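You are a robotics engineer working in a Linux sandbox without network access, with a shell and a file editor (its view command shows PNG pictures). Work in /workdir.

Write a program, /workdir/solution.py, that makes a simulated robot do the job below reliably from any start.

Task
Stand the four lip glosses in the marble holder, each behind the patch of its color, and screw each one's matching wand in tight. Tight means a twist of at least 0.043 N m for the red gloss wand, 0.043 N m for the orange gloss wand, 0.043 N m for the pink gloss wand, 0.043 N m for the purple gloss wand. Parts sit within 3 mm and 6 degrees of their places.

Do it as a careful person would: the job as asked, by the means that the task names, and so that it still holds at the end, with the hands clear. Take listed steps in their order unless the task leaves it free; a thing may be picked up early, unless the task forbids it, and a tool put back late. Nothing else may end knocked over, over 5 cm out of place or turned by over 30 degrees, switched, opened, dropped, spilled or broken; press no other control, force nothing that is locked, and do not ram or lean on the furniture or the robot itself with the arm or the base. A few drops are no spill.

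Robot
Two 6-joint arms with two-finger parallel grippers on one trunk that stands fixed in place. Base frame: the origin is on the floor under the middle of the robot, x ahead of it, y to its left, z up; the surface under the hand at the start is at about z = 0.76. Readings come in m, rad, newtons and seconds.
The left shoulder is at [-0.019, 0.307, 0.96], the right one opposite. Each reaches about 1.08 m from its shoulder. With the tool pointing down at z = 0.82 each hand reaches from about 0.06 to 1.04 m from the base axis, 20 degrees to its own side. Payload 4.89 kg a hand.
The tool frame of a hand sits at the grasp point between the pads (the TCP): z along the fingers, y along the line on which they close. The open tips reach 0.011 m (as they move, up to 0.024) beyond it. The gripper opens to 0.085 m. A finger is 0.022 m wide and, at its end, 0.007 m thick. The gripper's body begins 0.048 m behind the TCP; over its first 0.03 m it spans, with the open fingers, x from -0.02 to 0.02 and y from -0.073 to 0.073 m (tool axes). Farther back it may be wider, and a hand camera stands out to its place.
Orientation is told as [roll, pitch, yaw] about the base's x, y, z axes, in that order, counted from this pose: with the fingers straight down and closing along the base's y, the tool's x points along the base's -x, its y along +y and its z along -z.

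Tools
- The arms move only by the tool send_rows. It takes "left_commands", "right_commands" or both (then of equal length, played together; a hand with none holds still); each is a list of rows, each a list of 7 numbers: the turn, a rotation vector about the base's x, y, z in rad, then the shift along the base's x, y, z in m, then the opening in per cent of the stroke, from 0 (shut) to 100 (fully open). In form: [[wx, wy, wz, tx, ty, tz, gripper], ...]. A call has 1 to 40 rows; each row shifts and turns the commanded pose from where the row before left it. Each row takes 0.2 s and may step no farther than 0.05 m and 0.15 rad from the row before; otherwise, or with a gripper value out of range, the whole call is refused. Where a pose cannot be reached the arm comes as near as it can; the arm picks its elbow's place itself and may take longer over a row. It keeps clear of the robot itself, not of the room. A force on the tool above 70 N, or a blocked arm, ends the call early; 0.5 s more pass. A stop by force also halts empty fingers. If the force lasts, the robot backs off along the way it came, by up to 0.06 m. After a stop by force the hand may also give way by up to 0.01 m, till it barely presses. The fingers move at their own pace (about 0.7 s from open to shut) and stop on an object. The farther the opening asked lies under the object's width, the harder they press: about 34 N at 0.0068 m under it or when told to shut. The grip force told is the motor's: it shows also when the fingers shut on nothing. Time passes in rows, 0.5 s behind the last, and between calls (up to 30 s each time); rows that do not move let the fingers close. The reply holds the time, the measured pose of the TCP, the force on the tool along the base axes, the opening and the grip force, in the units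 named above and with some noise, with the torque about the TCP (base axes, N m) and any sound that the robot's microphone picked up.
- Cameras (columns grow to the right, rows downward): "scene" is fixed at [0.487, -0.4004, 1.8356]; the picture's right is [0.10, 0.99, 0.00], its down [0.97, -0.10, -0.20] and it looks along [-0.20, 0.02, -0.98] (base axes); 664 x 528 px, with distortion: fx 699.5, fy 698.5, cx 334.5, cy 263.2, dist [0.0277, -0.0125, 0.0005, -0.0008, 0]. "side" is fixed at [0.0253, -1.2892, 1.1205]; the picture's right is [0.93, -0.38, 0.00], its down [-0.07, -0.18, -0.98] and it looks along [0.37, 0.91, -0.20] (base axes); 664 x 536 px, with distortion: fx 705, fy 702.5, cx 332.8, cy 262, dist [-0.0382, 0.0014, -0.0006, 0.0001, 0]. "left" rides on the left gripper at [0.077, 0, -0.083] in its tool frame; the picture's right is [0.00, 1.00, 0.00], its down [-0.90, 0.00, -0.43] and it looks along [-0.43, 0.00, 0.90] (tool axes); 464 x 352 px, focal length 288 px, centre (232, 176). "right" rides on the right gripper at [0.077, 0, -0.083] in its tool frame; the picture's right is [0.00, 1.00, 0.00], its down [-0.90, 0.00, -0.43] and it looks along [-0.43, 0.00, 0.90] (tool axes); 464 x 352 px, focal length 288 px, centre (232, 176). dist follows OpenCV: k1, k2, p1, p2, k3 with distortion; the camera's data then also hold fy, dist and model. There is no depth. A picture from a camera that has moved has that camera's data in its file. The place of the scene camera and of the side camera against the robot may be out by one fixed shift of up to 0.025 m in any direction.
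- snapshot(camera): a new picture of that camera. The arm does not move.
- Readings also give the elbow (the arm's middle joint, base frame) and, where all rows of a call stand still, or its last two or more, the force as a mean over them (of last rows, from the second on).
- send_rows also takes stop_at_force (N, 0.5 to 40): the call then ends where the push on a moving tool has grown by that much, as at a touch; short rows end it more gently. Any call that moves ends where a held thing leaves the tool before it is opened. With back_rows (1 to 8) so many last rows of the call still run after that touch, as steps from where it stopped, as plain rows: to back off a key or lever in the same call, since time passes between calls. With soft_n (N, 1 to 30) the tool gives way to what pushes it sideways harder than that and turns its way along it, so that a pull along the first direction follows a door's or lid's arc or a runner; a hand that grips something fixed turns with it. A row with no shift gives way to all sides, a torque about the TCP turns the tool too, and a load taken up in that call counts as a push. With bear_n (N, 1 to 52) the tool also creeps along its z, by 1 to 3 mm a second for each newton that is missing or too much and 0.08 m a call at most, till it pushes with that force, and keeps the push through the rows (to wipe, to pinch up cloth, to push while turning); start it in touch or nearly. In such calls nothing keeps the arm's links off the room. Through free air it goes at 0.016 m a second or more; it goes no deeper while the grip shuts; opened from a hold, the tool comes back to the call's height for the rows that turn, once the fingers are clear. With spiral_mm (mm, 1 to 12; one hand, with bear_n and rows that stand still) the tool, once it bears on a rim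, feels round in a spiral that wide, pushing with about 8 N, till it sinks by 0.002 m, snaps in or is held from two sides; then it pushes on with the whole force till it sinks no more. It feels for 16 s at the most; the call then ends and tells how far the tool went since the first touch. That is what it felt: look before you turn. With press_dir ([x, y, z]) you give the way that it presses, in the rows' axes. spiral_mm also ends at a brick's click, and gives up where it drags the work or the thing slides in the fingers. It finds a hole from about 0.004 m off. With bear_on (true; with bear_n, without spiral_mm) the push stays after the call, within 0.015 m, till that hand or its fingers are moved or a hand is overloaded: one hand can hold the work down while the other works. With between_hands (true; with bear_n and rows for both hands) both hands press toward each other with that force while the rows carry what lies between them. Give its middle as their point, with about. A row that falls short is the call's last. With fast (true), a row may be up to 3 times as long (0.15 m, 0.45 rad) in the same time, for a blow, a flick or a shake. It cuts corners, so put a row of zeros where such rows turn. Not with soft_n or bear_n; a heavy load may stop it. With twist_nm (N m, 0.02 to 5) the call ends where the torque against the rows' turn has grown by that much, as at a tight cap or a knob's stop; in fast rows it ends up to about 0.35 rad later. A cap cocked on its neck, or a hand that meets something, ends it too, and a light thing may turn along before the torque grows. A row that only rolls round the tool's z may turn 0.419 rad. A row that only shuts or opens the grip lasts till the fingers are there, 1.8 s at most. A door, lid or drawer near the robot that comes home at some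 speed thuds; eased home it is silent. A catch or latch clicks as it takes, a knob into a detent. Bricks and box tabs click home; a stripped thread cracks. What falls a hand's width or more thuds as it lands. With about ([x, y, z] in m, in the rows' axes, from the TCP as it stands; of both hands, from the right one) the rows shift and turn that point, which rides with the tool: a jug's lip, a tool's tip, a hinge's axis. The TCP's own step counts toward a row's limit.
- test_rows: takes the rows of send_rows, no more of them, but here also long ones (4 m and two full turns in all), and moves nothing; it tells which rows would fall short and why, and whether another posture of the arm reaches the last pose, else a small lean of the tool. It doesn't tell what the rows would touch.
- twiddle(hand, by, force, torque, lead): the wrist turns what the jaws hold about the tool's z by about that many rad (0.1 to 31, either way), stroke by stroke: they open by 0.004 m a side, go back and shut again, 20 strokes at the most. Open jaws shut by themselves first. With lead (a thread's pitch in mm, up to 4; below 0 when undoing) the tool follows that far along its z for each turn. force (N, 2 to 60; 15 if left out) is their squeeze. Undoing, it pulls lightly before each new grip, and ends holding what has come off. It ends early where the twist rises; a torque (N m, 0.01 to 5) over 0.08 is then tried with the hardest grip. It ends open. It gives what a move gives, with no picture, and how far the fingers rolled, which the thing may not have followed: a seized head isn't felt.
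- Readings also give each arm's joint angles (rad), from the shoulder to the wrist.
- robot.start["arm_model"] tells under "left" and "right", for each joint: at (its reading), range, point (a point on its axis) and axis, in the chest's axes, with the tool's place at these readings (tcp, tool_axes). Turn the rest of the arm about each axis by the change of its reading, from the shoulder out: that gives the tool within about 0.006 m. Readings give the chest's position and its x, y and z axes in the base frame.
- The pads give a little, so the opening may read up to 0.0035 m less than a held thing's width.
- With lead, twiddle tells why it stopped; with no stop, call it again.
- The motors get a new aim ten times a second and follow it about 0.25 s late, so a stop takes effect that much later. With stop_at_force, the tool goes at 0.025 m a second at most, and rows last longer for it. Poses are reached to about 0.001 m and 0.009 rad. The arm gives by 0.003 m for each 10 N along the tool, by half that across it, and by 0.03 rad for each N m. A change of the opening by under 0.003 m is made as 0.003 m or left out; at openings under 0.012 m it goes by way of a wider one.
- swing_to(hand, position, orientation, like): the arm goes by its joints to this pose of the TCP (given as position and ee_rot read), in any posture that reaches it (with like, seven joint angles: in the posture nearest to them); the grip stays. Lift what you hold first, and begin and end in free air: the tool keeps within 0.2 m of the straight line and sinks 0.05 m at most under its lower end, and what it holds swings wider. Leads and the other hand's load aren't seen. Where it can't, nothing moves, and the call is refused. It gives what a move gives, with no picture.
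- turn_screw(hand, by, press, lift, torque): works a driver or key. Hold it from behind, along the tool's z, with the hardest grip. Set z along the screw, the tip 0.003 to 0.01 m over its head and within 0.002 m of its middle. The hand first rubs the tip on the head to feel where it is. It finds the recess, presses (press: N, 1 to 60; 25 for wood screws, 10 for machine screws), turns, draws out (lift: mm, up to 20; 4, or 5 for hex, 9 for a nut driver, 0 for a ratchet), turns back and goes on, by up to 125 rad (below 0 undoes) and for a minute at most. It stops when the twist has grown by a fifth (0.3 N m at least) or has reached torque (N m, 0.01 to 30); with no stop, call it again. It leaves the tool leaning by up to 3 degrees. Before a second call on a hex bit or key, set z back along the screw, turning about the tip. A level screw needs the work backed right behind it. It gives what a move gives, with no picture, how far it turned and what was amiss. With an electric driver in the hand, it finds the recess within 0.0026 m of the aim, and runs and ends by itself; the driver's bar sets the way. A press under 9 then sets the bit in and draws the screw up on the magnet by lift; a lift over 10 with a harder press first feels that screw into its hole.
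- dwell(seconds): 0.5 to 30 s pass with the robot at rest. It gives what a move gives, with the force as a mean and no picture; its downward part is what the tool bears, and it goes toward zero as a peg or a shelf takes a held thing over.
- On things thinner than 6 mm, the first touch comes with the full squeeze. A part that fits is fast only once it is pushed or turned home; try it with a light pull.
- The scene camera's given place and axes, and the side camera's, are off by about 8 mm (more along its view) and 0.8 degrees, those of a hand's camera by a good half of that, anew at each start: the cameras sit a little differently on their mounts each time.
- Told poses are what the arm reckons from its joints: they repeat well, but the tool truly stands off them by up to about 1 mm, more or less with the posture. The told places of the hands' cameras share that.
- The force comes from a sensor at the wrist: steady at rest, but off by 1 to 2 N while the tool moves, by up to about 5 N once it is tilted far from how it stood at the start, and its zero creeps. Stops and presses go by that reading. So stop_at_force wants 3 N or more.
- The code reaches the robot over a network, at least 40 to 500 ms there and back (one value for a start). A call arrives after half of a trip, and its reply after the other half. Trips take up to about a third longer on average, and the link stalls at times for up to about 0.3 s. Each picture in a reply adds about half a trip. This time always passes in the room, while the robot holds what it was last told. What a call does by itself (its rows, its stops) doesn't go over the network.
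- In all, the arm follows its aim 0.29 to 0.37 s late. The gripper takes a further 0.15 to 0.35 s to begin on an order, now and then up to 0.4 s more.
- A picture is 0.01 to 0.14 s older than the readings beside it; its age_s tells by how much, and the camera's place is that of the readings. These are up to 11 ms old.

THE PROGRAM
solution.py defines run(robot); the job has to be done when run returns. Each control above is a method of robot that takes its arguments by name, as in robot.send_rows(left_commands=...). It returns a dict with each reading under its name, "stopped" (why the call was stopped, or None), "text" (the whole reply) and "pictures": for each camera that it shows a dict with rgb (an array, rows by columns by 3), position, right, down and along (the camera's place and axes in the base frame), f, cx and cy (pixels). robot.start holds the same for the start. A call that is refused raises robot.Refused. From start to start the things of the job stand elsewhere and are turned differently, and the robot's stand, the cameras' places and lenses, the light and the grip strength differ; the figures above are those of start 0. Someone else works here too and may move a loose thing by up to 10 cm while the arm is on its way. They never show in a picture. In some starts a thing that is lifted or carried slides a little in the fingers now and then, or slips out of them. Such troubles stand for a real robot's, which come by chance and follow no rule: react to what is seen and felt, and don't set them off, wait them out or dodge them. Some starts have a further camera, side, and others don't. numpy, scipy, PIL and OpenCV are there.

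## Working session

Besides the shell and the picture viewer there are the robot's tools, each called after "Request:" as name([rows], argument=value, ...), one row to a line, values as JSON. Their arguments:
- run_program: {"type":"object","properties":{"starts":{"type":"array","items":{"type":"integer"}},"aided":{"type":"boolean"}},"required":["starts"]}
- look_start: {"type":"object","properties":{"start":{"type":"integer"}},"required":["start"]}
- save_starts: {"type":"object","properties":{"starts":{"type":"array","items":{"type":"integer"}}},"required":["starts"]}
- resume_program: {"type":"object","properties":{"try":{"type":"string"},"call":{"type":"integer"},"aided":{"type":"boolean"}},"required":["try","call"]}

Start 0 reads:
t: 0.0
left_position: [0.473, -0.0328, 1.1076]
left_ee_rot: [0.0, 0.002, 0.0]
left_ft_force: [0.0, 0.0, 0.0]
left_wrist_torque: [0.0, 0.0, 0.0]
left_finger_gap: 0.0851
left_grasp_force: 0.1
left_joint angles: [0.611, 0.255, 0.0, 1.372, 1.625, 1.569, 0.611]
left_elbow: [0.1431, 0.353, 1.3711]
right_position: [0.3508, -0.887, 1.0863]
right_ee_rot: [-0.003, 0.0, 0.0]
right_ft_force: [0.0, 0.0, 0.0]
right_wrist_torque: [0.0, 0.0, 0.0]
right_finger_gap: 0.0851
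right_grasp_force: 0.1
right_joint angles: [-1.26, 0.105, 0.0, 1.606, 1.714, 1.571, -1.26]
right_elbow: [0.08, -0.46, 1.383]
chest position: [0.0003, -0.0002, 0.96]
chest axes: [[1.0, 0.0, 0.0], [0.0, 1.0, 0.0], [0.0, 0.0, 1.0]]
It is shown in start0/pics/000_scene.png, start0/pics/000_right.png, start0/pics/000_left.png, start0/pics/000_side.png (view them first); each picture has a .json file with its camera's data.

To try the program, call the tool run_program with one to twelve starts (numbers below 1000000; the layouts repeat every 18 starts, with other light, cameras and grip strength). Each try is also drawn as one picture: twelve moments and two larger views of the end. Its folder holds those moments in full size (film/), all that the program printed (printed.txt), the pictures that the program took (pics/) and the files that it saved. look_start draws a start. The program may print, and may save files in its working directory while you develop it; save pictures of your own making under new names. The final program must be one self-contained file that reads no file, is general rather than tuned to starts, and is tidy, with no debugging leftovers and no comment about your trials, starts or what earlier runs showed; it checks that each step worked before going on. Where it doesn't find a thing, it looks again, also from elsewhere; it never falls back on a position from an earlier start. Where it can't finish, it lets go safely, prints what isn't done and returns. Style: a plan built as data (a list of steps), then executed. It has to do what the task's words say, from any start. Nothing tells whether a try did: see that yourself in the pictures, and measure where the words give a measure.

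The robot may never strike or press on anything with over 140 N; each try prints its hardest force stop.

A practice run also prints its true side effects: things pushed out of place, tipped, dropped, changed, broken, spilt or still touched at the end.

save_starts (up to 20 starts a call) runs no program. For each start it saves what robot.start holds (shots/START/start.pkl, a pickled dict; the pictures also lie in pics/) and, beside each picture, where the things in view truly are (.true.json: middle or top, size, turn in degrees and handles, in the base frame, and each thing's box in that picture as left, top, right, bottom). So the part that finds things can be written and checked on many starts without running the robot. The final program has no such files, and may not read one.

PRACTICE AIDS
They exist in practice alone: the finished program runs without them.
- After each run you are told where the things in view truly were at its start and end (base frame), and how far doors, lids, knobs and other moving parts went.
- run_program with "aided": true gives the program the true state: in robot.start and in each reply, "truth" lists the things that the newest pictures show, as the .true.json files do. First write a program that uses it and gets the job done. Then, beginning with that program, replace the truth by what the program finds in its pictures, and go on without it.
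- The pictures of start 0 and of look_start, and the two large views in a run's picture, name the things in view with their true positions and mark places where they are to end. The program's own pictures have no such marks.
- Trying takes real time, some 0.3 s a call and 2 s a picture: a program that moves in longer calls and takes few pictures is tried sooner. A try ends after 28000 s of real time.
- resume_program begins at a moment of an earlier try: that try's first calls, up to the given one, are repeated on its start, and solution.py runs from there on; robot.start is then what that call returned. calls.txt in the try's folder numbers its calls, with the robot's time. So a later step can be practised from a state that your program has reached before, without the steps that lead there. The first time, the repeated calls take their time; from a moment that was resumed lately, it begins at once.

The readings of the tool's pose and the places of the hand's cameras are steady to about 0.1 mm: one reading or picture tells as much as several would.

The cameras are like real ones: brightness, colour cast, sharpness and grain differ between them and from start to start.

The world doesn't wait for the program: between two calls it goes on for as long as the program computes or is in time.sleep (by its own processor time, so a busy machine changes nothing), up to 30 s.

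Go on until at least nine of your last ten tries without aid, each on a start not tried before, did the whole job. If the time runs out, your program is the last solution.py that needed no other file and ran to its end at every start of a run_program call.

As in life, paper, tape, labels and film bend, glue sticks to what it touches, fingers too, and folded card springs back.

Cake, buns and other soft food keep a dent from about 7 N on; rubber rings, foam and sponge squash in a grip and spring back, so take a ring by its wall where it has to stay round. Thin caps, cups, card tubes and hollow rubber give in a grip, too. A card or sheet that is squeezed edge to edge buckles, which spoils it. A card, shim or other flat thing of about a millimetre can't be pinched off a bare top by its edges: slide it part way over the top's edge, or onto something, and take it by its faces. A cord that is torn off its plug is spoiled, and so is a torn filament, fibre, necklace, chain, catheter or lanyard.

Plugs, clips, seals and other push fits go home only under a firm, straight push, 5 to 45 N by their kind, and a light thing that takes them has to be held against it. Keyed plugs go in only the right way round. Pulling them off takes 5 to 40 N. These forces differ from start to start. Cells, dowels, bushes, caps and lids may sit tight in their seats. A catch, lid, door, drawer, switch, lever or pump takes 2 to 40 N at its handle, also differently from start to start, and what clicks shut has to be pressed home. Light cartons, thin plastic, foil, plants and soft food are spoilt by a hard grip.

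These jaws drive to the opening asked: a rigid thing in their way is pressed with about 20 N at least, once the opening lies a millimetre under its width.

```bash
cd /workdir && ls -laR . | head -50 && cat start0/pics/*.json; nproc; free -g; python3 -c "import cv2, scipy, numpy; print(cv2.__version__, scipy.__version__, numpy.__version__)"; pip list 2>/dev/null
```

```text
.:
total 16
drwxr-xr-x  4 agent agent 4096 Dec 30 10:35 .
drwxr-xr-x 22 root  root  4096 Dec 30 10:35 ..
drwxr-xr-x  2 agent agent 4096 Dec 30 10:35 pics
drwxr-xr-x  3 agent agent 4096 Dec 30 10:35 start0

./pics:
total 8
drwxr-xr-x 2 agent agent 4096 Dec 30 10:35 .
drwxr-xr-x 4 agent agent 4096 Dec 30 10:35 ..

./start0:
total 12
drwxr-xr-x 3 agent agent 4096 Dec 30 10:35 .
drwxr-xr-x 4 agent agent 4096 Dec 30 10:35 ..
drwxr-xr-x 2 agent agent 4096 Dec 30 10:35 pics

./start0/pics:
total 1376
drwxr-xr-x 2 agent agent   4096 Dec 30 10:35 .
drwxr-xr-x 3 agent agent   4096 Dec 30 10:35 ..
-rw-r--r-- 1 agent agent    198 Jan  1  1970 000_left.json
-rw-r--r-- 1 agent agent 206871 Jan  1  1970 000_left.png
-rw-r--r-- 1 agent agent    194 Jan  1  1970 000_right.json
-rw-r--r-- 1 agent agent 210001 Jan  1  1970 000_right.png
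-rw-r--r-- 1 agent agent    276 Jan  1  1970 000_scene.json
-rw-r--r-- 1 agent agent 404404 Jan  1  1970 000_scene.png
-rw-r--r-- 1 agent agent    278 Jan  1  1970 000_side.json
-rw-r--r-- 1 agent agent 554933 Jan  1  1970 000_side.png
{"position": [0.3965, -0.0329, 1.1918], "right": [0.0008, 1.0, -0.0008], "down": [0.9037, -0.0003, 0.4282], "along": [0.4282, -0.0011, -0.9037], "f": 287.8, "cx": 232.0, "cy": 176.0, "age_s": 0.051}{"position": [0.2746, -0.8854, 1.1704], "right": [0.0002, 1.0, -0.0032], "down": [0.903, 0.0013, 0.4296], "along": [0.4296, -0.003, -0.903], "f": 287.8, "cx": 232.0, "cy": 176.0, "age_s": 0.031}{"position": [0.487, -0.4004, 1.8356], "right": [0.1034, 0.9946, 0.0], "down": [0.9743, -0.1013, -0.2013], "along": [-0.2002, 0.0208, -0.9795], "f": 699.5, "cx": 334.5, "cy": 263.2, "fy": 698.5, "dist": [0.0277, -0.0125, 0.0005, -0.0008, 0], "model": "radial", "age_s": 0.016}{"position": [0.0253, -1.2892, 1.1205], "right": [0.9256, -0.3786, 0.0], "down": [-0.0748, -0.1828, -0.9803], "along": [0.3711, 0.9073, -0.1975], "f": 705.0, "cx": 332.8, "cy": 262.0, "fy": 702.5, "dist": [-0.0382, 0.0014, -0.0006, 0.0001, 0], "model": "radial", "age_s": 0.044}2
               total        used        free      shared  buff/cache   available
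Mem:               3           0           3           0           0           3
Swap:              0           0           0
4.12.0 1.16.1 2.3.5
```

View /workdir/start0/pics/000_scene.png

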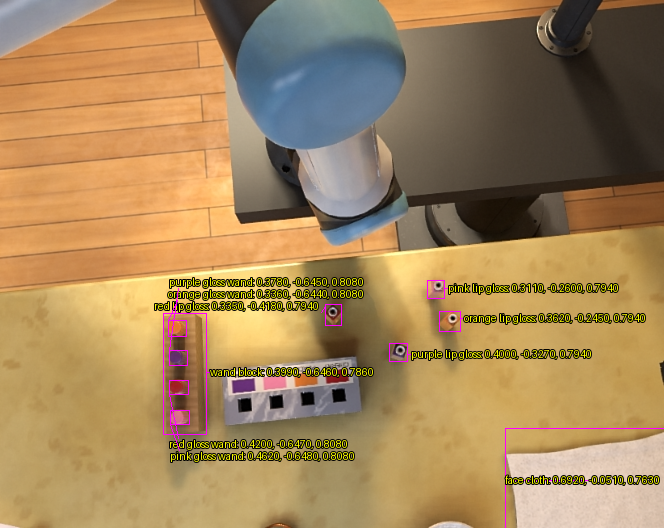

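View /workdir/start0/pics/000_left.png

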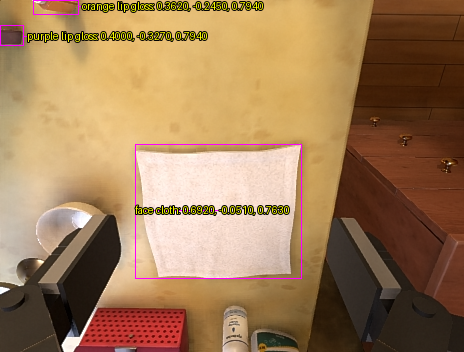

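View /workdir/start0/pics/000_right.png

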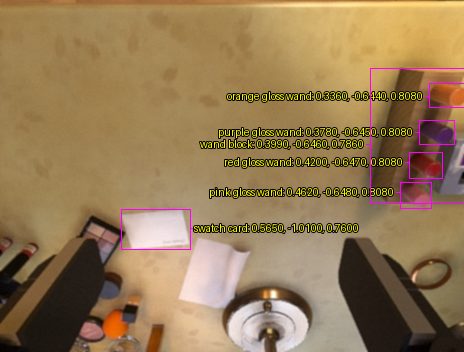

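View /workdir/start0/pics/000_side.png

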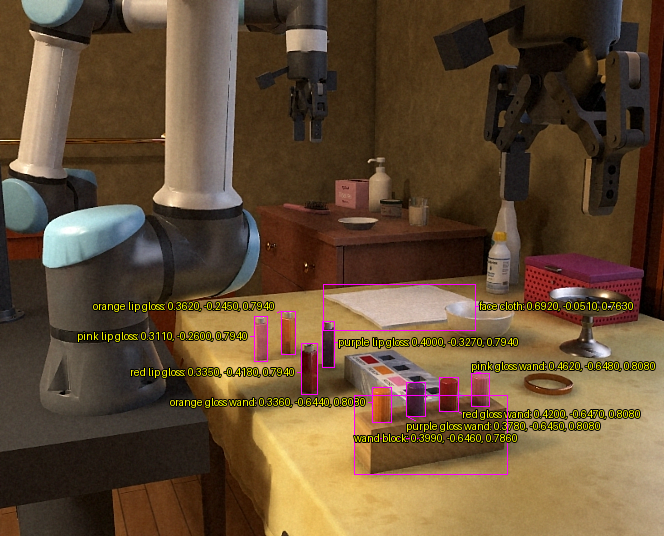

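Request:
save_starts(starts=[0,1,2,3,4,5,6,7,8,9,10,11,12,13,14,15,16,17])

```text
shots/0: start.pkl, pics/000_scene.true.json, pics/000_right.true.json, pics/000_left.true.json, pics/000_side.true.json
shots/1: start.pkl, pics/000_scene.true.json, pics/000_right.true.json, pics/000_left.true.json, pics/000_side.true.json
shots/2: start.pkl, pics/000_scene.true.json, pics/000_right.true.json, pics/000_left.true.json, pics/000_side.true.json
shots/3: start.pkl, pics/000_scene.true.json, pics/000_right.true.json, pics/000_left.true.json, pics/000_side.true.json
shots/4: start.pkl, pics/000_scene.true.json, pics/000_right.true.json, pics/000_left.true.json, pics/000_side.true.json
shots/5: start.pkl, pics/000_scene.true.json, pics/000_right.true.json, pics/000_left.true.json, pics/000_side.true.json
shots/6: start.pkl, pics/000_scene.true.json, pics/000_right.true.json, pics/000_left.true.json, pics/000_side.true.json
shots/7: start.pkl, pics/000_scene.true.json, pics/000_right.true.json, pics/000_left.true.json, pics/000_side.true.json
shots/8: start.pkl, pics/000_scene.true.json, pics/000_right.true.json, pics/000_left.true.json, pics/000_side.true.json
shots/9: start.pkl, pics/000_scene.true.json, pics/000_right.true.json, pics/000_left.true.json, pics/000_side.true.json
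shots/10: start.pkl, pics/000_scene.true.json, pics/000_right.true.json, pics/000_left.true.json, pics/000_side.true.json
shots/11: start.pkl, pics/000_scene.true.json, pics/000_right.true.json, pics/000_left.true.json, pics/000_side.true.json
shots/12: start.pkl, pics/000_scene.true.json, pics/000_right.true.json, pics/000_left.true.json, pics/000_side.true.json
shots/13: start.pkl, pics/000_scene.true.json, pics/000_right.true.json, pics/000_left.true.json, pics/000_side.true.json
shots/14: start.pkl, pics/000_scene.true.json, pics/000_right.true.json, pics/000_left.true.json, pics/000_side.true.json
shots/15: start.pkl, pics/000_scene.true.json, pics/000_right.true.json, pics/000_left.true.json, pics/000_side.true.json
shots/16: start.pkl, pics/000_scene.true.json, pics/000_right.true.json, pics/000_left.true.json, pics/000_side.true.json
shots/17: start.pkl, pics/000_scene.true.json, pics/000_right.true.json, pics/000_left.true.json, pics/000_side.true.json
```

```bash
cd /workdir && ls -R shots/0 && cat shots/0/pics/000_scene.true.json && python3 -c "
import pickle
s=pickle.load(open('shots/0/start.pkl','rb'))
for k,v in s.items():
    if k=='pictures':
        for c,p in v.items(): print(c,{a:(b if a!='rgb' else b.shape) for a,b in p.items()})
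    else: print(k,repr(v))
"
```

```text
shots/0:
pics
start.pkl

shots/0/pics:
000_left.json
000_left.png
000_left.true.json
000_right.json
000_right.png
000_right.true.json
000_scene.json
000_scene.png
000_scene.true.json
000_side.json
000_side.png
000_side.true.json
{"time_s": 0.0, "things": [{"name": "red lip gloss", "centre": [0.335, -0.418, 0.794], "size": [0.018, 0.018, 0.069], "yaw": -49.0, "tilt": 0, "foot_top_z": [0.76, 0.829], "box": [325, 304, 341, 325]}, {"name": "orange lip gloss", "centre": [0.362, -0.245, 0.794], "size": [0.018, 0.018, 0.069], "yaw": -139.0, "tilt": 0, "foot_top_z": [0.76, 0.829], "box": [439, 311, 460, 331]}, {"name": "pink lip gloss", "centre": [0.311, -0.26, 0.794], "size": [0.018, 0.018, 0.069], "yaw": -93.0, "tilt": 0, "foot_top_z": [0.76, 0.829], "box": [427, 280, 444, 298]}, {"name": "purple lip gloss", "centre": [0.4, -0.327, 0.794], "size": [0.018, 0.018, 0.069], "yaw": -24.0, "tilt": 0, "foot_top_z": [0.76, 0.829], "box": [389, 343, 407, 361]}, {"name": "red gloss wand", "centre": [0.42, -0.647, 0.808], "size": [0.02, 0.02, 0.076], "yaw": -91.0, "tilt": 0, "foot_top_z": [0.77, 0.846], "box": [169, 380, 188, 394]}, {"name": "orange gloss wand", "centre": [0.336, -0.644, 0.808], "size": [0.02, 0.02, 0.076], "yaw": -91.0, "tilt": 0, "foot_top_z": [0.77, 0.846], "box": [168, 320, 186, 336]}, {"name": "pink gloss wand", "centre": [0.462, -0.648, 0.808], "size": [0.02, 0.02, 0.076], "yaw": -91.0, "tilt": 0, "foot_top_z": [0.77, 0.846], "box": [170, 410, 189, 424]}, {"name": "purple gloss wand", "centre": [0.378, -0.645, 0.808], "size": [0.02, 0.02, 0.076], "yaw": -91.0, "tilt": 0, "foot_top_z": [0.77, 0.846], "box": [169, 350, 187, 365]}, {"name": "wand block", "centre": [0.399, -0.646, 0.786], "size": [0.046, 0.17, 0.052], "yaw": -91.0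, "tilt": 0, "foot_top_z": [0.76, 0.812], "box": [163, 313, 206, 434]}, {"name": "swatch card", "centre": [0.565, -1.01, 0.76], "size": [0.1, 0.07, 0.001], "yaw": -84.0, "tilt": 0, "foot_top_z": [0.76, 0.761]}, {"name": "face cloth", "centre": [0.692, -0.051, 0.763], "corners": [[0.826, -0.173, 0.763], [0.811, 0.086, 0.765], [0.549, 0.075, 0.764], [0.563, -0.184, 0.763]], "top_z": 0.765, "own_corners": [[0.549, 0.075, 0.764], [0.563, -0.184, 0.763], [0.826, -0.173, 0.763], [0.811, 0.086, 0.765]], "lies_open": 1.0, "box": [505, 428, 673, 530]}]}stopped None
text 't: 0.0\nleft_position: [0.473, -0.0328, 1.1076]\nleft_ee_rot: [0.0, 0.002, 0.0]\nleft_ft_force: [0.0, 0.0, 0.0]\nleft_wrist_torque: [0.0, 0.0, 0.0]\nleft_finger_gap: 0.0851\nleft_grasp_force: 0.1\nleft_joint angles: [0.611, 0.255, 0.0, 1.372, 1.625, 1.569, 0.611]\nleft_elbow: [0.1431, 0.353, 1.3711]\nright_position: [0.3508, -0.887, 1.0863]\nright_ee_rot: [-0.003, 0.0, 0.0]\nright_ft_force: [0.0, 0.0, 0.0]\nright_wrist_torque: [0.0, 0.0, 0.0]\nright_finger_gap: 0.0851\nright_grasp_force: 0.1\nright_joint angles: [-1.26, 0.105, 0.0, 1.606, 1.714, 1.571, -1.26]\nright_elbow: [0.08, -0.46, 1.383]\nchest position: [0.0003, -0.0002, 0.96]\nchest axes: [[1.0, 0.0, 0.0], [0.0, 1.0, 0.0], [0.0, 0.0, 1.0]]'
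t 0.0
left_position [0.473, -0.0328, 1.1076]
left_ee_rot [0.0, 0.002, 0.0]
left_ft_force [0.0, 0.0, 0.0]
left_wrist_torque [0.0, 0.0, 0.0]
left_finger_gap 0.0851
left_grasp_force 0.1
left_joint angles [0.611, 0.255, 0.0, 1.372, 1.625, 1.569, 0.611]
left_elbow [0.1431, 0.353, 1.3711]
right_position [0.3508, -0.887, 1.0863]
right_ee_rot [-0.003, 0.0, 0.0]
right_ft_force [0.0, 0.0, 0.0]
right_wrist_torque [0.0, 0.0, 0.0]
right_finger_gap 0.0851
right_grasp_force 0.1
right_joint angles [-1.26, 0.105, 0.0, 1.606, 1.714, 1.571, -1.26]
right_elbow [0.08, -0.46, 1.383]
chest position [0.0003, -0.0002, 0.96]
chest axes [[1.0, 0.0, 0.0], [0.0, 1.0, 0.0], [0.0, 0.0, 1.0]]
scene {'position': array([ 0.487 , -0.4004,  1.8356]), 'right': array([0.1034, 0.9946, 0.    ]), 'down': array([ 0.9743, -0.1013, -0.2013]), 'along': array([-0.2002,  0.0208, -0.9795]), 'f': 699.5, 'cx': 334.5, 'cy': 263.2, 'fy': 698.5, 'dist': array([ 0.0277, -0.0125,  0.0005, -0.0008,  0.    ]), 'model': 'radial', 'age_s': 0.016, 'rgb': (528, 664, 3)}
right {'position': array([ 0.2746, -0.8854,  1.1704]), 'right': array([ 2.0e-04,  1.0e+00, -3.2e-03]), 'down': array([0.903 , 0.0013, 0.4296]), 'along': array([ 0.4296, -0.003 , -0.903 ]), 'f': 287.8, 'cx': 232.0, 'cy': 176.0, 'age_s': 0.031, 'rgb': (352, 464, 3)}
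left {'position': array([ 0.3965, -0.0329,  1.1918]), 'right': array([ 8.e-04,  1.e+00, -8.e-04]), 'down': array([ 9.037e-01, -3.000e-04,  4.282e-01]), 'along': array([ 0.4282, -0.0011, -0.9037]), 'f': 287.8, 'cx': 232.0, 'cy': 176.0, 'age_s': 0.051, 'rgb': (352, 464, 3)}
side {'position': array([ 0.0253, -1.2892,  1.1205]), 'right': array([ 0.9256, -0.3786,  0.    ]), 'down': array([-0.0748, -0.1828, -0.9803]), 'along': array([ 0.3711,  0.9073, -0.1975]), 'f': 705.0, 'cx': 332.8, 'cy': 262.0, 'fy': 702.5, 'dist': array([-0.0382,  0.0014, -0.0006,  0.0001,  0.    ]), 'model': 'radial', 'age_s': 0.044, 'rgb': (536, 664, 3)}
arm_model {'left': {'at': [0.61034, 0.25395, 0.0, 1.37183, 1.62543, 1.56975, 0.61069], 'range': [[-2.96706, 2.96706], [-1.65806, 1.95477], [0.0, 0.0], [0.03491, 2.86234], [-1.15192, 4.76475], [-2.96706, 2.96706], [-3.05433, 3.05433]], 'point': [[0.06, 0.42, 0.0], [-0.0191, 0.3069, 0.0], [-0.0191, 0.3069, 0.0], [0.1435, 0.3531, 0.4114], [0.4642, 0.1287, 0.3898], [0.3914, 0.0246, 0.3898], [0.4733, -0.0327, 0.2898]], 'axis': [[0.0, 0.0, -1.0], [0.5732, 0.8194, 0.0], [0.0, 0.0, 0.0], [0.5732, 0.8194, 0.0], [-0.5732, -0.8194, 0.0], [0.8194, -0.5732, -0.0004], [0.001, 0.0006, 1.0]], 'slides': [False, False, False, False, False, False, False], 'tcp': [0.4731, -0.0328, 0.1477], 'tool_axes': [[-1.0, -0.0003, 0.001], [-0.0003, 1.0, -0.0006], [-0.001, -0.0006, -1.0]]}, 'right': {'at': [-1.25978, 0.10507, 0.0, 1.60588, 1.71409, 1.57115, -1.2603], 'range': [[-2.96706, 2.96706], [-1.65806, 1.95477], [0.0, 0.0], [0.03491, 2.86234], [-1.15192, 4.76475], [-2.96706, 2.96706], [-3.05433, 3.05433]], 'point': [[0.06, -0.42, 0.0], [0.1914, -0.3778, 0.0], [0.1914, -0.3778, 0.0], [0.0803, -0.4603, 0.4226], [0.1991, -0.8299, 0.3678], [0.32, -0.791, 0.3678], [0.3506, -0.8865, 0.2682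]], 'axis': [[0.0, 0.0, 1.0], [0.952, 0.306, 0.0], [0.0, 0.0, 0.0], [0.952, 0.306, 0.0], [-0.952, -0.306, 0.0], [-0.306, 0.952, -0.0031], [0.0006, -0.0031, -1.0]], 'slides': [False, False, False, False, False, False, False], 'tcp': [0.3507, -0.887, 0.1261], 'tool_axes': [[-1.0, -0.0005, -0.0006], [-0.0005, 1.0, -0.0031], [0.0006, -0.0031, -1.0]]}}
```

```bash
cd /workdir && mkdir -p dev && python3 -c "
import pickle,json,numpy as np,cv2
ims=[];ims2=[]
for i in range(18):
    s=pickle.load(open(f'shots/{i}/start.pkl','rb'))
    print(i,s['left_position'],s['left_ee_rot'],s['right_position'],s['right_ee_rot'],s['chest position'],list(s['pictures']))
    p=s['pictures']['scene']; print('   scene',p['position'],p['along'],p['right'],p['f'],p['rgb'].shape, s['pictures']['right']['f'],s['pictures']['right']['rgb'].shape)
    t=json.load(open(f'shots/{i}/pics/000_scene.true.json'))
    for th in t['things']:
        print('      ',th['name'],th.get('centre'),th.get('size'),th.get('yaw'),th.get('foot_top_z'))
    ims.append(cv2.resize(p['rgb'][:,:,::-1],(664,528)))
for k in range(3):
    cv2.imwrite(f'dev/m{k}.png',np.vstack([np.hstack(ims[k*6:k*6+3]),np.hstack(ims[k*6+3:k*6+6])]))
"
```

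```text
0 [0.473, -0.0328, 1.1076] [0.0, 0.002, 0.0] [0.3508, -0.887, 1.0863] [-0.003, 0.0, 0.0] [0.0003, -0.0002, 0.96] ['scene', 'right', 'left', 'side']
   scene [ 0.487  -0.4004  1.8356] [-0.2002  0.0208 -0.9795] [0.1034 0.9946 0.    ] 699.5 (528, 664, 3) 287.8 (352, 464, 3)
       red lip gloss [0.335, -0.418, 0.794] [0.018, 0.018, 0.069] -49.0 [0.76, 0.829]
       orange lip gloss [0.362, -0.245, 0.794] [0.018, 0.018, 0.069] -139.0 [0.76, 0.829]
       pink lip gloss [0.311, -0.26, 0.794] [0.018, 0.018, 0.069] -93.0 [0.76, 0.829]
       purple lip gloss [0.4, -0.327, 0.794] [0.018, 0.018, 0.069] -24.0 [0.76, 0.829]
       red gloss wand [0.42, -0.647, 0.808] [0.02, 0.02, 0.076] -91.0 [0.77, 0.846]
       orange gloss wand [0.336, -0.644, 0.808] [0.02, 0.02, 0.076] -91.0 [0.77, 0.846]
       pink gloss wand [0.462, -0.648, 0.808] [0.02, 0.02, 0.076] -91.0 [0.77, 0.846]
       purple gloss wand [0.378, -0.645, 0.808] [0.02, 0.02, 0.076] -91.0 [0.77, 0.846]
       wand block [0.399, -0.646, 0.786] [0.046, 0.17, 0.052] -91.0 [0.76, 0.812]
       swatch card [0.565, -1.01, 0.76] [0.1, 0.07, 0.001] -84.0 [0.76, 0.761]
       face cloth [0.692, -0.051, 0.763] None None None
1 [0.4713, -0.0536, 1.1185] [0.0, 0.0, 0.0] [0.3083, -0.7817, 1.0984] [0.0, 0.0, -0.002] [0.0, -0.0001, 0.9601] ['scene', 'right', 'left', 'side']
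   scene [ 0.4093 -0.5913  1.7814] [ 0.007   0.268  -0.9634] [ 0.9997 -0.026   0.    ] 519.0 (528, 664, 3) 287.8 (352, 464, 3)
       red lip gloss [0.568, -0.245, 0.794] [0.018, 0.018, 0.069] -155.0 [0.76, 0.829]
       orange lip gloss [0.499, -0.274, 0.794] [0.018, 0.018, 0.069] 83.0 [0.76, 0.829]
       pink lip gloss [0.408, -0.183, 0.794] [0.018, 0.018, 0.069] -147.0 [0.76, 0.829]
       purple lip gloss [0.362, -0.283, 0.794] [0.018, 0.018, 0.069] -37.0 [0.76, 0.829]
       red gloss wand [0.478, -0.658, 0.808] [0.02, 0.02, 0.076] -69.0 [0.77, 0.846]
       orange gloss wand [0.4, -0.688, 0.808] [0.02, 0.02, 0.076] -69.0 [0.77, 0.846]
       pink gloss wand [0.518, -0.644, 0.808] [0.02, 0.02, 0.076] -69.0 [0.77, 0.846]
       purple gloss wand [0.439, -0.673, 0.808] [0.02, 0.02, 0.076] -69.0 [0.77, 0.846]
       wand block [0.459, -0.666, 0.786] [0.046, 0.17, 0.052] -69.0 [0.76, 0.812]
       face cloth [0.742, -0.002, 0.763] None None None
2 [0.6138, 0.3926, 1.0284] [0.0, 0.0, 0.0] [0.6587, -0.1591, 1.0256] [0.0, 0.0, -0.002] [-0.0001, 0.0, 0.9602] ['scene', 'right', 'left', 'side']
   scene [0.4752 0.1009 1.6802] [ 0.2379 -0.0552 -0.9697] [-0.2262 -0.9741  0.    ] 468.2 (528, 664, 3) 287.8 (352, 464, 3)
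       red lip gloss [0.717, 0.237, 0.794] [0.018, 0.018, 0.069] 133.0 [0.76, 0.829]
       orange lip gloss [0.531, 0.147, 0.794] [0.018, 0.018, 0.069] -83.0 [0.76, 0.829]
       pink lip gloss [0.614, 0.178, 0.794] [0.018, 0.018, 0.069] -82.0 [0.76, 0.829]
       purple lip gloss [0.672, 0.2, 0.794] [0.018, 0.018, 0.069] 8.0 [0.76, 0.829]
       red gloss wand [0.867, -0.111, 0.808] [0.02, 0.02, 0.076] -55.0 [0.77, 0.846]
       orange gloss wand [0.799, -0.16, 0.808] [0.02, 0.02, 0.076] -55.0 [0.77, 0.846]
       pink gloss wand [0.902, -0.087, 0.808] [0.02, 0.02, 0.076] -55.0 [0.77, 0.846]
       purple gloss wand [0.833, -0.136, 0.808] [0.02, 0.02, 0.076] -55.0 [0.77, 0.846]
       wand block [0.85, -0.124, 0.786] [0.046, 0.17, 0.052] -55.0 [0.76, 0.812]
       brush washing bowl [0.806, 0.396, 0.786] [0.12, 0.117, 0.051] -45.0 [0.76, 0.811]
       face cloth [0.631, 0.559, 0.763] None None None
       marble holder [0.764, 0.071, 0.778] [0.2, 0.08, 0.036] -45.0 [0.76, 0.796]
       silver hair clip arm [0.971, 0.385, 0.84] None None None
       hair clip [0.972, 0.385, 0.838] [0.052, 0.011, 0.007] -51.0 [0.834, 0.841]
       gold hair clip arm [0.986, 0.4, 0.84] None None None
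       hair clip [0.986, 0.4, 0.838] [0.052, 0.011, 0.007] -43.0 [0.834, 0.841]
3 [0.5389, 0.1547, 1.0767] [0.0, 0.0, 0.0] [0.4905, -0.271, 1.1128] [0.0, 0.0, 0.0] [-0.0001, -0.0, 0.9601] ['scene', 'right', 'left', 'side']
   scene [ 0.633  -0.4414  1.6829] [ 0.0818  0.3865 -0.9187] [ 0.9783 -0.207   0.    ] 664.9 (528, 664, 3) 287.8 (352, 464, 3)
       red lip gloss [0.685, 0.0, 0.794] [0.018, 0.018, 0.069] 51.0 [0.76, 0.829]
       orange lip gloss [0.594, -0.153, 0.794] [0.018, 0.018, 0.069] -60.0 [0.76, 0.829]
       pink lip gloss [0.661, 0.077, 0.794] [0.018, 0.018, 0.069] 7.0 [0.76, 0.829]
       purple lip gloss [0.607, -0.193, 0.794] [0.018, 0.018, 0.069] -56.0 [0.76, 0.829]
       red gloss wand [0.867, -0.336, 0.808] [0.02, 0.02, 0.076] -66.0 [0.77, 0.846]
       orange gloss wand [0.79, -0.37, 0.808] [0.02, 0.02, 0.076] -66.0 [0.77, 0.846]
       pink gloss wand [0.906, -0.319, 0.808] [0.02, 0.02, 0.076] -66.0 [0.77, 0.846]
       purple gloss wand [0.829, -0.353, 0.808] [0.02, 0.02, 0.076] -66.0 [0.77, 0.846]
       face cloth [0.631, 0.347, 0.763] None None None
       brush washing bowl [0.806, 0.184, 0.786] [0.12, 0.117, 0.051] -45.0 [0.76, 0.811]
4 [0.5598, -0.0274, 1.0505] [0.0, 0.0, 0.0] [0.287, -0.7635, 1.0186] [0.002, 0.0, 0.002] [-0.0003, -0.0001, 0.9599] ['scene', 'right', 'left', 'side']
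   scene [ 0.3781 -0.4571  1.7801] [ 0.1561  0.071  -0.9852] [ 0.4143 -0.9101  0.    ] 699.5 (528, 664, 3) 287.8 (352, 464, 3)
       red lip gloss [0.553, -0.305, 0.794] [0.018, 0.018, 0.069] 4.0 [0.76, 0.829]
       orange lip gloss [0.38, -0.395, 0.794] [0.018, 0.018, 0.069] -122.0 [0.76, 0.829]
       pink lip gloss [0.605, -0.353, 0.794] [0.018, 0.018, 0.069] -79.0 [0.76, 0.829]
       purple lip gloss [0.485, -0.35, 0.794] [0.018, 0.018, 0.069] -100.0 [0.76, 0.829]
       red gloss wand [0.577, -0.639, 0.808] [0.02, 0.02, 0.076] -88.0 [0.77, 0.846]
       orange gloss wand [0.493, -0.642, 0.808] [0.02, 0.02, 0.076] -88.0 [0.77, 0.846]
       pink gloss wand [0.619, -0.637, 0.808] [0.02, 0.02, 0.076] -88.0 [0.77, 0.846]
       purple gloss wand [0.535, -0.64, 0.808] [0.02, 0.02, 0.076] -88.0 [0.77, 0.846]
       face cloth [0.792, -0.052, 0.763] None None None
       wand block [0.556, -0.639, 0.786] [0.046, 0.17, 0.052] -88.0 [0.76, 0.812]
       marble holder [0.54, -0.49, 0.778] [0.2, 0.08, 0.036] -90.0 [0.76, 0.796]
       brush washing bowl [0.8, -0.29, 0.786] [0.12, 0.117, 0.051] -90.0 [0.76, 0.811]
5 [0.3805, -0.0766, 1.106] [0.0, 0.0, 0.0] [0.494, -0.551, 1.0984] [-0.002, -0.002, 0.0] [0.0001, -0.0, 0.96] ['scene', 'right', 'left', 'side']
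   scene [ 0.5589 -0.4489  1.7244] [-0.0909  0.036  -0.9952] [0.368  0.9298 0.    ] 656.1 (528, 664, 3) 287.8 (352, 464, 3)
       red lip gloss [0.511, -0.398, 0.794] [0.018, 0.018, 0.069] -59.0 [0.76, 0.829]
       orange lip gloss [0.602, -0.278, 0.794] [0.018, 0.018, 0.069] -76.0 [0.76, 0.829]
       pink lip gloss [0.549, -0.278, 0.794] [0.018, 0.018, 0.069] -89.0 [0.76, 0.829]
       purple lip gloss [0.496, -0.274, 0.794] [0.018, 0.018, 0.069] -51.0 [0.76, 0.829]
       red gloss wand [0.581, -0.669, 0.808] [0.02, 0.02, 0.076] -80.0 [0.77, 0.846]
       orange gloss wand [0.499, -0.683, 0.808] [0.02, 0.02, 0.076] -80.0 [0.77, 0.846]
       pink gloss wand [0.623, -0.661, 0.808] [0.02, 0.02, 0.076] -80.0 [0.77, 0.846]
       purple gloss wand [0.54, -0.676, 0.808] [0.02, 0.02, 0.076] -80.0 [0.77, 0.846]
       wand block [0.561, -0.672, 0.786] [0.046, 0.17, 0.052] -80.0 [0.76, 0.812]
       marble holder [0.59, -0.44, 0.778] [0.2, 0.08, 0.036] -90.0 [0.76, 0.796]
6 [0.4729, -0.039, 1.1191] [0.0, -0.002, 0.0] [0.3796, -0.5605, 1.0442] [-0.004, -0.002, -0.001] [0.0, -0.0, 0.96] ['scene', 'right', 'left', 'side']
   scene [ 0.2867 -0.2467  1.6969] [ 0.2819 -0.0943 -0.9548] [-0.3171 -0.9484  0.    ] 617.6 (528, 664, 3) 287.8 (352, 464, 3)
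       red lip gloss [0.505, -0.285, 0.794] [0.018, 0.018, 0.069] -108.0 [0.76, 0.829]
       orange lip gloss [0.413, -0.394, 0.794] [0.018, 0.018, 0.069] -70.0 [0.76, 0.829]
       pink lip gloss [0.622, -0.35, 0.794] [0.018, 0.018, 0.069] 36.0 [0.76, 0.829]
       purple lip gloss [0.392, -0.319, 0.794] [0.018, 0.018, 0.069] 72.0 [0.76, 0.829]
       red gloss wand [0.544, -0.644, 0.808] [0.02, 0.02, 0.076] -97.0 [0.77, 0.846]
       orange gloss wand [0.461, -0.635, 0.808] [0.02, 0.02, 0.076] -97.0 [0.77, 0.846]
       pink gloss wand [0.586, -0.649, 0.808] [0.02, 0.02, 0.076] -97.0 [0.77, 0.846]
       purple gloss wand [0.502, -0.639, 0.808] [0.02, 0.02, 0.076] -97.0 [0.77, 0.846]
       wand block [0.523, -0.642, 0.786] [0.046, 0.17, 0.052] -97.0 [0.76, 0.812]
       marble holder [0.54, -0.49, 0.778] [0.2, 0.08, 0.036] -90.0 [0.76, 0.796]
7 [0.5604, -0.0065, 1.0412] [0.002, 0.0, -0.002] [0.37, -0.5299, 1.0851] [-0.002, 0.0, 0.0] [0.0001, 0.0, 0.9601] ['scene', 'right', 'left', 'side']
   scene [ 0.6383 -0.5915  1.7174] [-0.2817  0.1686 -0.9446] [0.5137 0.858  0.    ] 692.9 (528, 664, 3) 287.8 (352, 464, 3)
       red lip gloss [0.491, -0.335, 0.794] [0.018, 0.018, 0.069] -104.0 [0.76, 0.829]
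       orange lip gloss [0.409, -0.253, 0.794] [0.018, 0.018, 0.069] 152.0 [0.76, 0.829]
       pink lip gloss [0.513, -0.273, 0.794] [0.018, 0.018, 0.069] 73.0 [0.76, 0.829]
       purple lip gloss [0.332, -0.451, 0.794] [0.018, 0.018, 0.069] -107.0 [0.76, 0.829]
       red gloss wand [0.458, -0.728, 0.808] [0.02, 0.02, 0.076] -96.0 [0.77, 0.846]
       orange gloss wand [0.374, -0.72, 0.808] [0.02, 0.02, 0.076] -96.0 [0.77, 0.846]
       pink gloss wand [0.499, -0.732, 0.808] [0.02, 0.02, 0.076] -96.0 [0.77, 0.846]
       purple gloss wand [0.416, -0.724, 0.808] [0.02, 0.02, 0.076] -96.0 [0.77, 0.846]
       marble holder [0.49, -0.49, 0.778] [0.2, 0.08, 0.036] -90.0 [0.76, 0.796]
       face cloth [0.742, -0.052, 0.763] None None None
       wand block [0.437, -0.726, 0.786] [0.046, 0.17, 0.052] -96.0 [0.76, 0.812]
       brush washing bowl [0.75, -0.29, 0.786] [0.12, 0.117, 0.051] -90.0 [0.76, 0.811]
8 [0.4678, -0.0786, 1.0518] [0.0, 0.0, 0.0] [0.1631, -0.8028, 1.0952] [0.0, 0.0, 0.0] [0.0001, 0.0, 0.9602] ['scene', 'right', 'left', 'side']
   scene [ 0.4646 -0.4163  1.8262] [-0.151  -0.1259 -0.9805] [-0.6404  0.768   0.    ] 528.2 (528, 664, 3) 287.8 (352, 464, 3)
       red lip gloss [0.514, -0.307, 0.794] [0.018, 0.018, 0.069] -80.0 [0.76, 0.829]
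       orange lip gloss [0.448, -0.379, 0.794] [0.018, 0.018, 0.069] 26.0 [0.76, 0.829]
       pink lip gloss [0.623, -0.408, 0.794] [0.018, 0.018, 0.069] 34.0 [0.76, 0.829]
       purple lip gloss [0.584, -0.28, 0.794] [0.018, 0.018, 0.069] -75.0 [0.76, 0.829]
       red gloss wand [0.564, -0.684, 0.808] [0.02, 0.02, 0.076] -93.0 [0.77, 0.846]
       orange gloss wand [0.48, -0.679, 0.808] [0.02, 0.02, 0.076] -93.0 [0.77, 0.846]
       pink gloss wand [0.606, -0.686, 0.808] [0.02, 0.02, 0.076] -93.0 [0.77, 0.846]
       purple gloss wand [0.522, -0.682, 0.808] [0.02, 0.02, 0.076] -93.0 [0.77, 0.846]
       face cloth [0.792, -0.052, 0.763] None None None
9 [0.5186, 0.213, 1.0741] [0.0, -0.004, 0.0] [0.5164, -0.2176, 1.1099] [0.0, 0.0, 0.0] [-0.0002, -0.0002, 0.96] ['scene', 'right', 'left', 'side']
   scene [ 0.6469 -0.2849  1.7348] [ 0.0277  0.2947 -0.9552] [ 0.9956 -0.0937  0.    ] 636.8 (528, 664, 3) 287.8 (352, 464, 3)
       red lip gloss [0.664, 0.032, 0.794] [0.018, 0.018, 0.069] -62.0 [0.76, 0.829]
       orange lip gloss [0.516, 0.066, 0.794] [0.018, 0.018, 0.069] -56.0 [0.76, 0.829]
       pink lip gloss [0.595, 0.122, 0.794] [0.018, 0.018, 0.069] -31.0 [0.76, 0.829]
       purple lip gloss [0.588, -0.065, 0.794] [0.018, 0.018, 0.069] -56.0 [0.76, 0.829]
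       red gloss wand [0.884, -0.218, 0.808] [0.02, 0.02, 0.076] -72.0 [0.77, 0.846]
       orange gloss wand [0.804, -0.244, 0.808] [0.02, 0.02, 0.076] -72.0 [0.77, 0.846]
       pink gloss wand [0.924, -0.205, 0.808] [0.02, 0.02, 0.076] -72.0 [0.77, 0.846]
       purple gloss wand [0.844, -0.231, 0.808] [0.02, 0.02, 0.076] -72.0 [0.77, 0.846]
       face cloth [0.631, 0.417, 0.763] None None None
       brush washing bowl [0.806, 0.255, 0.786] [0.12, 0.117, 0.051] -45.0 [0.76, 0.811]
       marble holder [0.764, -0.071, 0.778] [0.2, 0.08, 0.036] -45.0 [0.76, 0.796]
10 [0.5415, 0.1439, 1.0406] [0.0, 0.002, 0.0] [0.6173, -0.4597, 1.0604] [0.002, 0.0, -0.002] [-0.0002, 0.0002, 0.9599] ['scene', 'right', 'left', 'side']
   scene [ 0.5242 -0.2396  1.7539] [ 0.1764  0.1593 -0.9713] [ 0.6701 -0.7422  0.    ] 665.5 (528, 664, 3) 287.8 (352, 464, 3)
       red lip gloss [0.658, -0.163, 0.794] [0.018, 0.018, 0.069] -4.0 [0.76, 0.829]
       orange lip gloss [0.598, 0.094, 0.794] [0.018, 0.018, 0.069] -53.0 [0.76, 0.829]
       pink lip gloss [0.627, -0.017, 0.794] [0.018, 0.018, 0.069] -55.0 [0.76, 0.829]
       purple lip gloss [0.532, -0.113, 0.794] [0.018, 0.018, 0.069] -43.0 [0.76, 0.829]
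       red gloss wand [0.93, -0.254, 0.808] [0.02, 0.02, 0.076] -53.0 [0.77, 0.846]
       orange gloss wand [0.863, -0.305, 0.808] [0.02, 0.02, 0.076] -53.0 [0.77, 0.846]
       pink gloss wand [0.964, -0.229, 0.808] [0.02, 0.02, 0.076] -53.0 [0.77, 0.846]
       purple gloss wand [0.897, -0.28, 0.808] [0.02, 0.02, 0.076] -53.0 [0.77, 0.846]
       face cloth [0.631, 0.347, 0.763] None None None
       brush washing bowl [0.806, 0.184, 0.786] [0.12, 0.117, 0.051] -45.0 [0.76, 0.811]
       marble holder [0.764, -0.141, 0.778] [0.2, 0.08, 0.036] -45.0 [0.76, 0.796]
       wand block [0.913, -0.267, 0.786] [0.046, 0.17, 0.052] -53.0 [0.76, 0.812]
11 [0.498, 0.3312, 1.0395] [0.0, 0.0, 0.002] [0.6491, -0.1584, 1.0207] [0.0, 0.0, 0.002] [0.0001, -0.0001, 0.96] ['scene', 'right', 'left', 'side']
   scene [0.5949 0.0827 1.7219] [ 0.1181 -0.0232 -0.9927] [-0.1926 -0.9813  0.    ] 496.8 (528, 664, 3) 287.8 (352, 464, 3)
       red lip gloss [0.672, 0.192, 0.794] [0.018, 0.018, 0.069] -25.0 [0.76, 0.829]
       orange lip gloss [0.586, 0.042, 0.794] [0.018, 0.018, 0.069] -52.0 [0.76, 0.829]
       pink lip gloss [0.659, 0.23, 0.794] [0.018, 0.018, 0.069] -144.0 [0.76, 0.829]
       purple lip gloss [0.592, 0.23, 0.794] [0.018, 0.018, 0.069] -160.0 [0.76, 0.829]
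       red gloss wand [0.893, -0.072, 0.808] [0.02, 0.02, 0.076] -67.0 [0.77, 0.846]
       orange gloss wand [0.816, -0.104, 0.808] [0.02, 0.02, 0.076] -67.0 [0.77, 0.846]
       pink gloss wand [0.932, -0.056, 0.808] [0.02, 0.02, 0.076] -67.0 [0.77, 0.846]
       purple gloss wand [0.855, -0.088, 0.808] [0.02, 0.02, 0.076] -67.0 [0.77, 0.846]
       wand block [0.874, -0.08, 0.786] [0.046, 0.17, 0.052] -67.0 [0.76, 0.812]
       marble holder [0.764, 0.071, 0.778] [0.2, 0.08, 0.036] -45.0 [0.76, 0.796]
       face cloth [0.631, 0.559, 0.763] None None None
       brush washing bowl [0.806, 0.396, 0.786] [0.12, 0.117, 0.051] -45.0 [0.76, 0.811]
12 [0.565, 0.2655, 1.1094] [0.0, -0.002, 0.0] [0.6255, -0.353, 1.1174] [0.0, -0.001, 0.0] [0.0001, -0.0, 0.9601] ['scene', 'right', 'left', 'side']
   scene [0.2916 0.1385 1.7018] [ 0.3152 -0.1603 -0.9354] [-0.4534 -0.8913  0.    ] 523.1 (528, 664, 3) 287.8 (352, 464, 3)
       red lip gloss [0.503, 0.094, 0.794] [0.018, 0.018, 0.069] -102.0 [0.76, 0.829]
       orange lip gloss [0.528, 0.178, 0.794] [0.018, 0.018, 0.069] 40.0 [0.76, 0.829]
       pink lip gloss [0.684, 0.221, 0.794] [0.018, 0.018, 0.069] -86.0 [0.76, 0.829]
       purple lip gloss [0.541, 0.086, 0.794] [0.018, 0.018, 0.069] -58.0 [0.76, 0.829]
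       red gloss wand [0.672, -0.209, 0.808] [0.02, 0.02, 0.076] -62.0 [0.77, 0.846]
       orange gloss wand [0.598, -0.249, 0.808] [0.02, 0.02, 0.076] -62.0 [0.77, 0.846]
       pink gloss wand [0.709, -0.189, 0.808] [0.02, 0.02, 0.076] -62.0 [0.77, 0.846]
       purple gloss wand [0.635, -0.229, 0.808] [0.02, 0.02, 0.076] -62.0 [0.77, 0.846]
       mirror head [0.978, -0.366, 1.088] None None None
       wand block [0.653, -0.219, 0.786] [0.046, 0.17, 0.052] -62.0 [0.76, 0.812]
       mirror light knob [0.912, -0.371, 0.79] None None None
       swatch card [0.765, -0.56, 0.76] [0.1, 0.07, 0.001] -84.0 [0.76, 0.761]
       paper tissue [0.867, -0.467, 0.762] None None None
13 [0.5218, 0.2029, 1.1049] [-0.002, 0.0, 0.0] [0.4972, -0.337, 1.0389] [0.0, 0.0, 0.0] [-0.0002, -0.0001, 0.96] ['scene', 'right', 'left', 'side']
   scene [ 0.8294 -0.1593  1.7028] [-0.2414  0.095  -0.9658] [0.366  0.9306 0.    ] 526.9 (528, 664, 3) 287.8 (352, 464, 3)
       red lip gloss [0.649, 0.004, 0.794] [0.018, 0.018, 0.069] -46.0 [0.76, 0.829]
       orange lip gloss [0.56, 0.039, 0.794] [0.018, 0.018, 0.069] -29.0 [0.76, 0.829]
       pink lip gloss [0.568, -0.083, 0.794] [0.018, 0.018, 0.069] 108.0 [0.76, 0.829]
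       purple lip gloss [0.628, -0.041, 0.794] [0.018, 0.018, 0.069] -46.0 [0.76, 0.829]
       red gloss wand [0.884, -0.169, 0.808] [0.02, 0.02, 0.076] -53.0 [0.77, 0.846]
       orange gloss wand [0.817, -0.22, 0.808] [0.02, 0.02, 0.076] -53.0 [0.77, 0.846]
       pink gloss wand [0.918, -0.144, 0.808] [0.02, 0.02, 0.076] -53.0 [0.77, 0.846]
       purple gloss wand [0.851, -0.195, 0.808] [0.02, 0.02, 0.076] -53.0 [0.77, 0.846]
       face cloth [0.631, 0.418, 0.763] None None None
       brush washing bowl [0.806, 0.255, 0.786] [0.12, 0.117, 0.051] -45.0 [0.76, 0.811]
14 [0.5599, -0.0246, 1.0481] [0.0, 0.0, 0.0] [0.314, -0.7878, 1.0824] [-0.002, -0.002, -0.002] [-0.0002, -0.0, 0.96] ['scene', 'right', 'left', 'side']
   scene [ 0.6314 -0.505   1.7805] [-0.2472  0.0282 -0.9686] [0.1133 0.9936 0.    ] 566.8 (528, 664, 3) 287.8 (352, 464, 3)
       red lip gloss [0.613, -0.339, 0.794] [0.018, 0.018, 0.069] -69.0 [0.76, 0.829]
       orange lip gloss [0.606, -0.212, 0.794] [0.018, 0.018, 0.069] -10.0 [0.76, 0.829]
       pink lip gloss [0.613, -0.266, 0.794] [0.018, 0.018, 0.069] 9.0 [0.76, 0.829]
       purple lip gloss [0.389, -0.351, 0.794] [0.018, 0.018, 0.069] -97.0 [0.76, 0.829]
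       red gloss wand [0.491, -0.65, 0.808] [0.02, 0.02, 0.076] -60.0 [0.77, 0.846]
       orange gloss wand [0.418, -0.692, 0.808] [0.02, 0.02, 0.076] -60.0 [0.77, 0.846]
       pink gloss wand [0.527, -0.63, 0.808] [0.02, 0.02, 0.076] -60.0 [0.77, 0.846]
       purple gloss wand [0.454, -0.671, 0.808] [0.02, 0.02, 0.076] -60.0 [0.77, 0.846]
       wand block [0.473, -0.661, 0.786] [0.046, 0.17, 0.052] -60.0 [0.76, 0.812]
       face cloth [0.792, -0.001, 0.763] None None None
       brush washing bowl [0.8, -0.24, 0.786] [0.12, 0.117, 0.051] -90.0 [0.76, 0.811]
15 [0.5548, 0.2266, 1.0547] [0.0, 0.0, 0.0] [0.6071, -0.2129, 1.0548] [0.0, 0.0, 0.0] [-0.0001, -0.0, 0.96] ['scene', 'right', 'left', 'side']
   scene [ 0.7318 -0.0308  1.73  ] [-0.1055  0.0549 -0.9929] [0.4619 0.8869 0.    ] 438.8 (528, 664, 3) 287.8 (352, 464, 3)
       red lip gloss [0.686, 0.188, 0.794] [0.018, 0.018, 0.069] -21.0 [0.76, 0.829]
       orange lip gloss [0.49, 0.076, 0.794] [0.018, 0.018, 0.069] -58.0 [0.76, 0.829]
       pink lip gloss [0.577, 0.17, 0.794] [0.018, 0.018, 0.069] -52.0 [0.76, 0.829]
       purple lip gloss [0.566, -0.026, 0.794] [0.018, 0.018, 0.069] -31.0 [0.76, 0.829]
       red gloss wand [0.883, -0.183, 0.808] [0.02, 0.02, 0.076] -47.0 [0.77, 0.846]
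       orange gloss wand [0.822, -0.241, 0.808] [0.02, 0.02, 0.076] -47.0 [0.77, 0.846]
       pink gloss wand [0.913, -0.154, 0.808] [0.02, 0.02, 0.076] -47.0 [0.77, 0.846]
       purple gloss wand [0.852, -0.212, 0.808] [0.02, 0.02, 0.076] -47.0 [0.77, 0.846]
       wand block [0.868, -0.197, 0.786] [0.046, 0.17, 0.052] -47.0 [0.76, 0.812]
       marble holder [0.764, 0.0, 0.778] [0.2, 0.08, 0.036] -45.0 [0.76, 0.796]
       brush washing bowl [0.806, 0.325, 0.786] [0.12, 0.117, 0.051] -45.0 [0.76, 0.811]
       face cloth [0.631, 0.488, 0.763] None None None
16 [0.5604, -0.0219, 1.0262] [0.0, 0.0, 0.0] [0.3507, -0.8896, 1.0573] [0.0, 0.0, 0.0] [0.0001, 0.0002, 0.9601] ['scene', 'right', 'left', 'side']
   scene [ 0.5072 -0.7128  1.791 ] [-0.1074  0.3107 -0.9444] [0.9451 0.3267 0.    ] 567.2 (528, 664, 3) 287.8 (352, 464, 3)
       red lip gloss [0.471, -0.354, 0.794] [0.018, 0.018, 0.069] -93.0 [0.76, 0.829]
       orange lip gloss [0.513, -0.308, 0.794] [0.018, 0.018, 0.069] -121.0 [0.76, 0.829]
       pink lip gloss [0.476, -0.291, 0.794] [0.018, 0.018, 0.069] -87.0 [0.76, 0.829]
       purple lip gloss [0.365, -0.367, 0.794] [0.018, 0.018, 0.069] -174.0 [0.76, 0.829]
       red gloss wand [0.499, -0.721, 0.808] [0.02, 0.02, 0.076] -71.0 [0.77, 0.846]
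       orange gloss wand [0.42, -0.749, 0.808] [0.02, 0.02, 0.076] -71.0 [0.77, 0.846]
       pink gloss wand [0.539, -0.708, 0.808] [0.02, 0.02, 0.076] -71.0 [0.77, 0.846]
       purple gloss wand [0.459, -0.735, 0.808] [0.02, 0.02, 0.076] -71.0 [0.77, 0.846]
       face cloth [0.742, -0.051, 0.763] None None None
       wand block [0.479, -0.728, 0.786] [0.046, 0.17, 0.052] -71.0 [0.76, 0.812]
       brush washing bowl [0.75, -0.29, 0.786] [0.12, 0.117, 0.051] -90.0 [0.76, 0.811]
       swatch card [0.615, -1.01, 0.76] [0.1, 0.07, 0.001] -84.0 [0.76, 0.761]
17 [0.5545, 0.0848, 1.0959] [0.002, 0.002, 0.0] [0.6168, -0.3754, 1.0396] [0.0, 0.0, 0.002] [0.0001, -0.0001, 0.96] ['scene', 'right', 'left', 'side']
   scene [ 0.4605 -0.216   1.7224] [ 0.2149  0.2007 -0.9558] [ 0.6824 -0.7309  0.    ] 630.7 (528, 664, 3) 287.8 (352, 464, 3)
       red lip gloss [0.652, -0.106, 0.794] [0.018, 0.018, 0.069] -51.0 [0.76, 0.829]
       orange lip gloss [0.558, 0.104, 0.794] [0.018, 0.018, 0.069] -28.0 [0.76, 0.829]
       pink lip gloss [0.557, 0.011, 0.794] [0.018, 0.018, 0.069] -41.0 [0.76, 0.829]
       purple lip gloss [0.606, -0.029, 0.794] [0.018, 0.018, 0.069] -60.0 [0.76, 0.829]
       red gloss wand [0.879, -0.223, 0.808] [0.02, 0.02, 0.076] -43.0 [0.77, 0.846]
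       orange gloss wand [0.821, -0.285, 0.808] [0.02, 0.02, 0.076] -43.0 [0.77, 0.846]
       pink gloss wand [0.907, -0.193, 0.808] [0.02, 0.02, 0.076] -43.0 [0.77, 0.846]
       purple gloss wand [0.85, -0.254, 0.808] [0.02, 0.02, 0.076] -43.0 [0.77, 0.846]
       wand block [0.864, -0.239, 0.786] [0.046, 0.17, 0.052] -43.0 [0.76, 0.812]
       marble holder [0.764, -0.07, 0.778] [0.2, 0.08, 0.036] -45.0 [0.76, 0.796]
       brush washing bowl [0.806, 0.255, 0.786] [0.12, 0.117, 0.051] -45.0 [0.76, 0.811]
```

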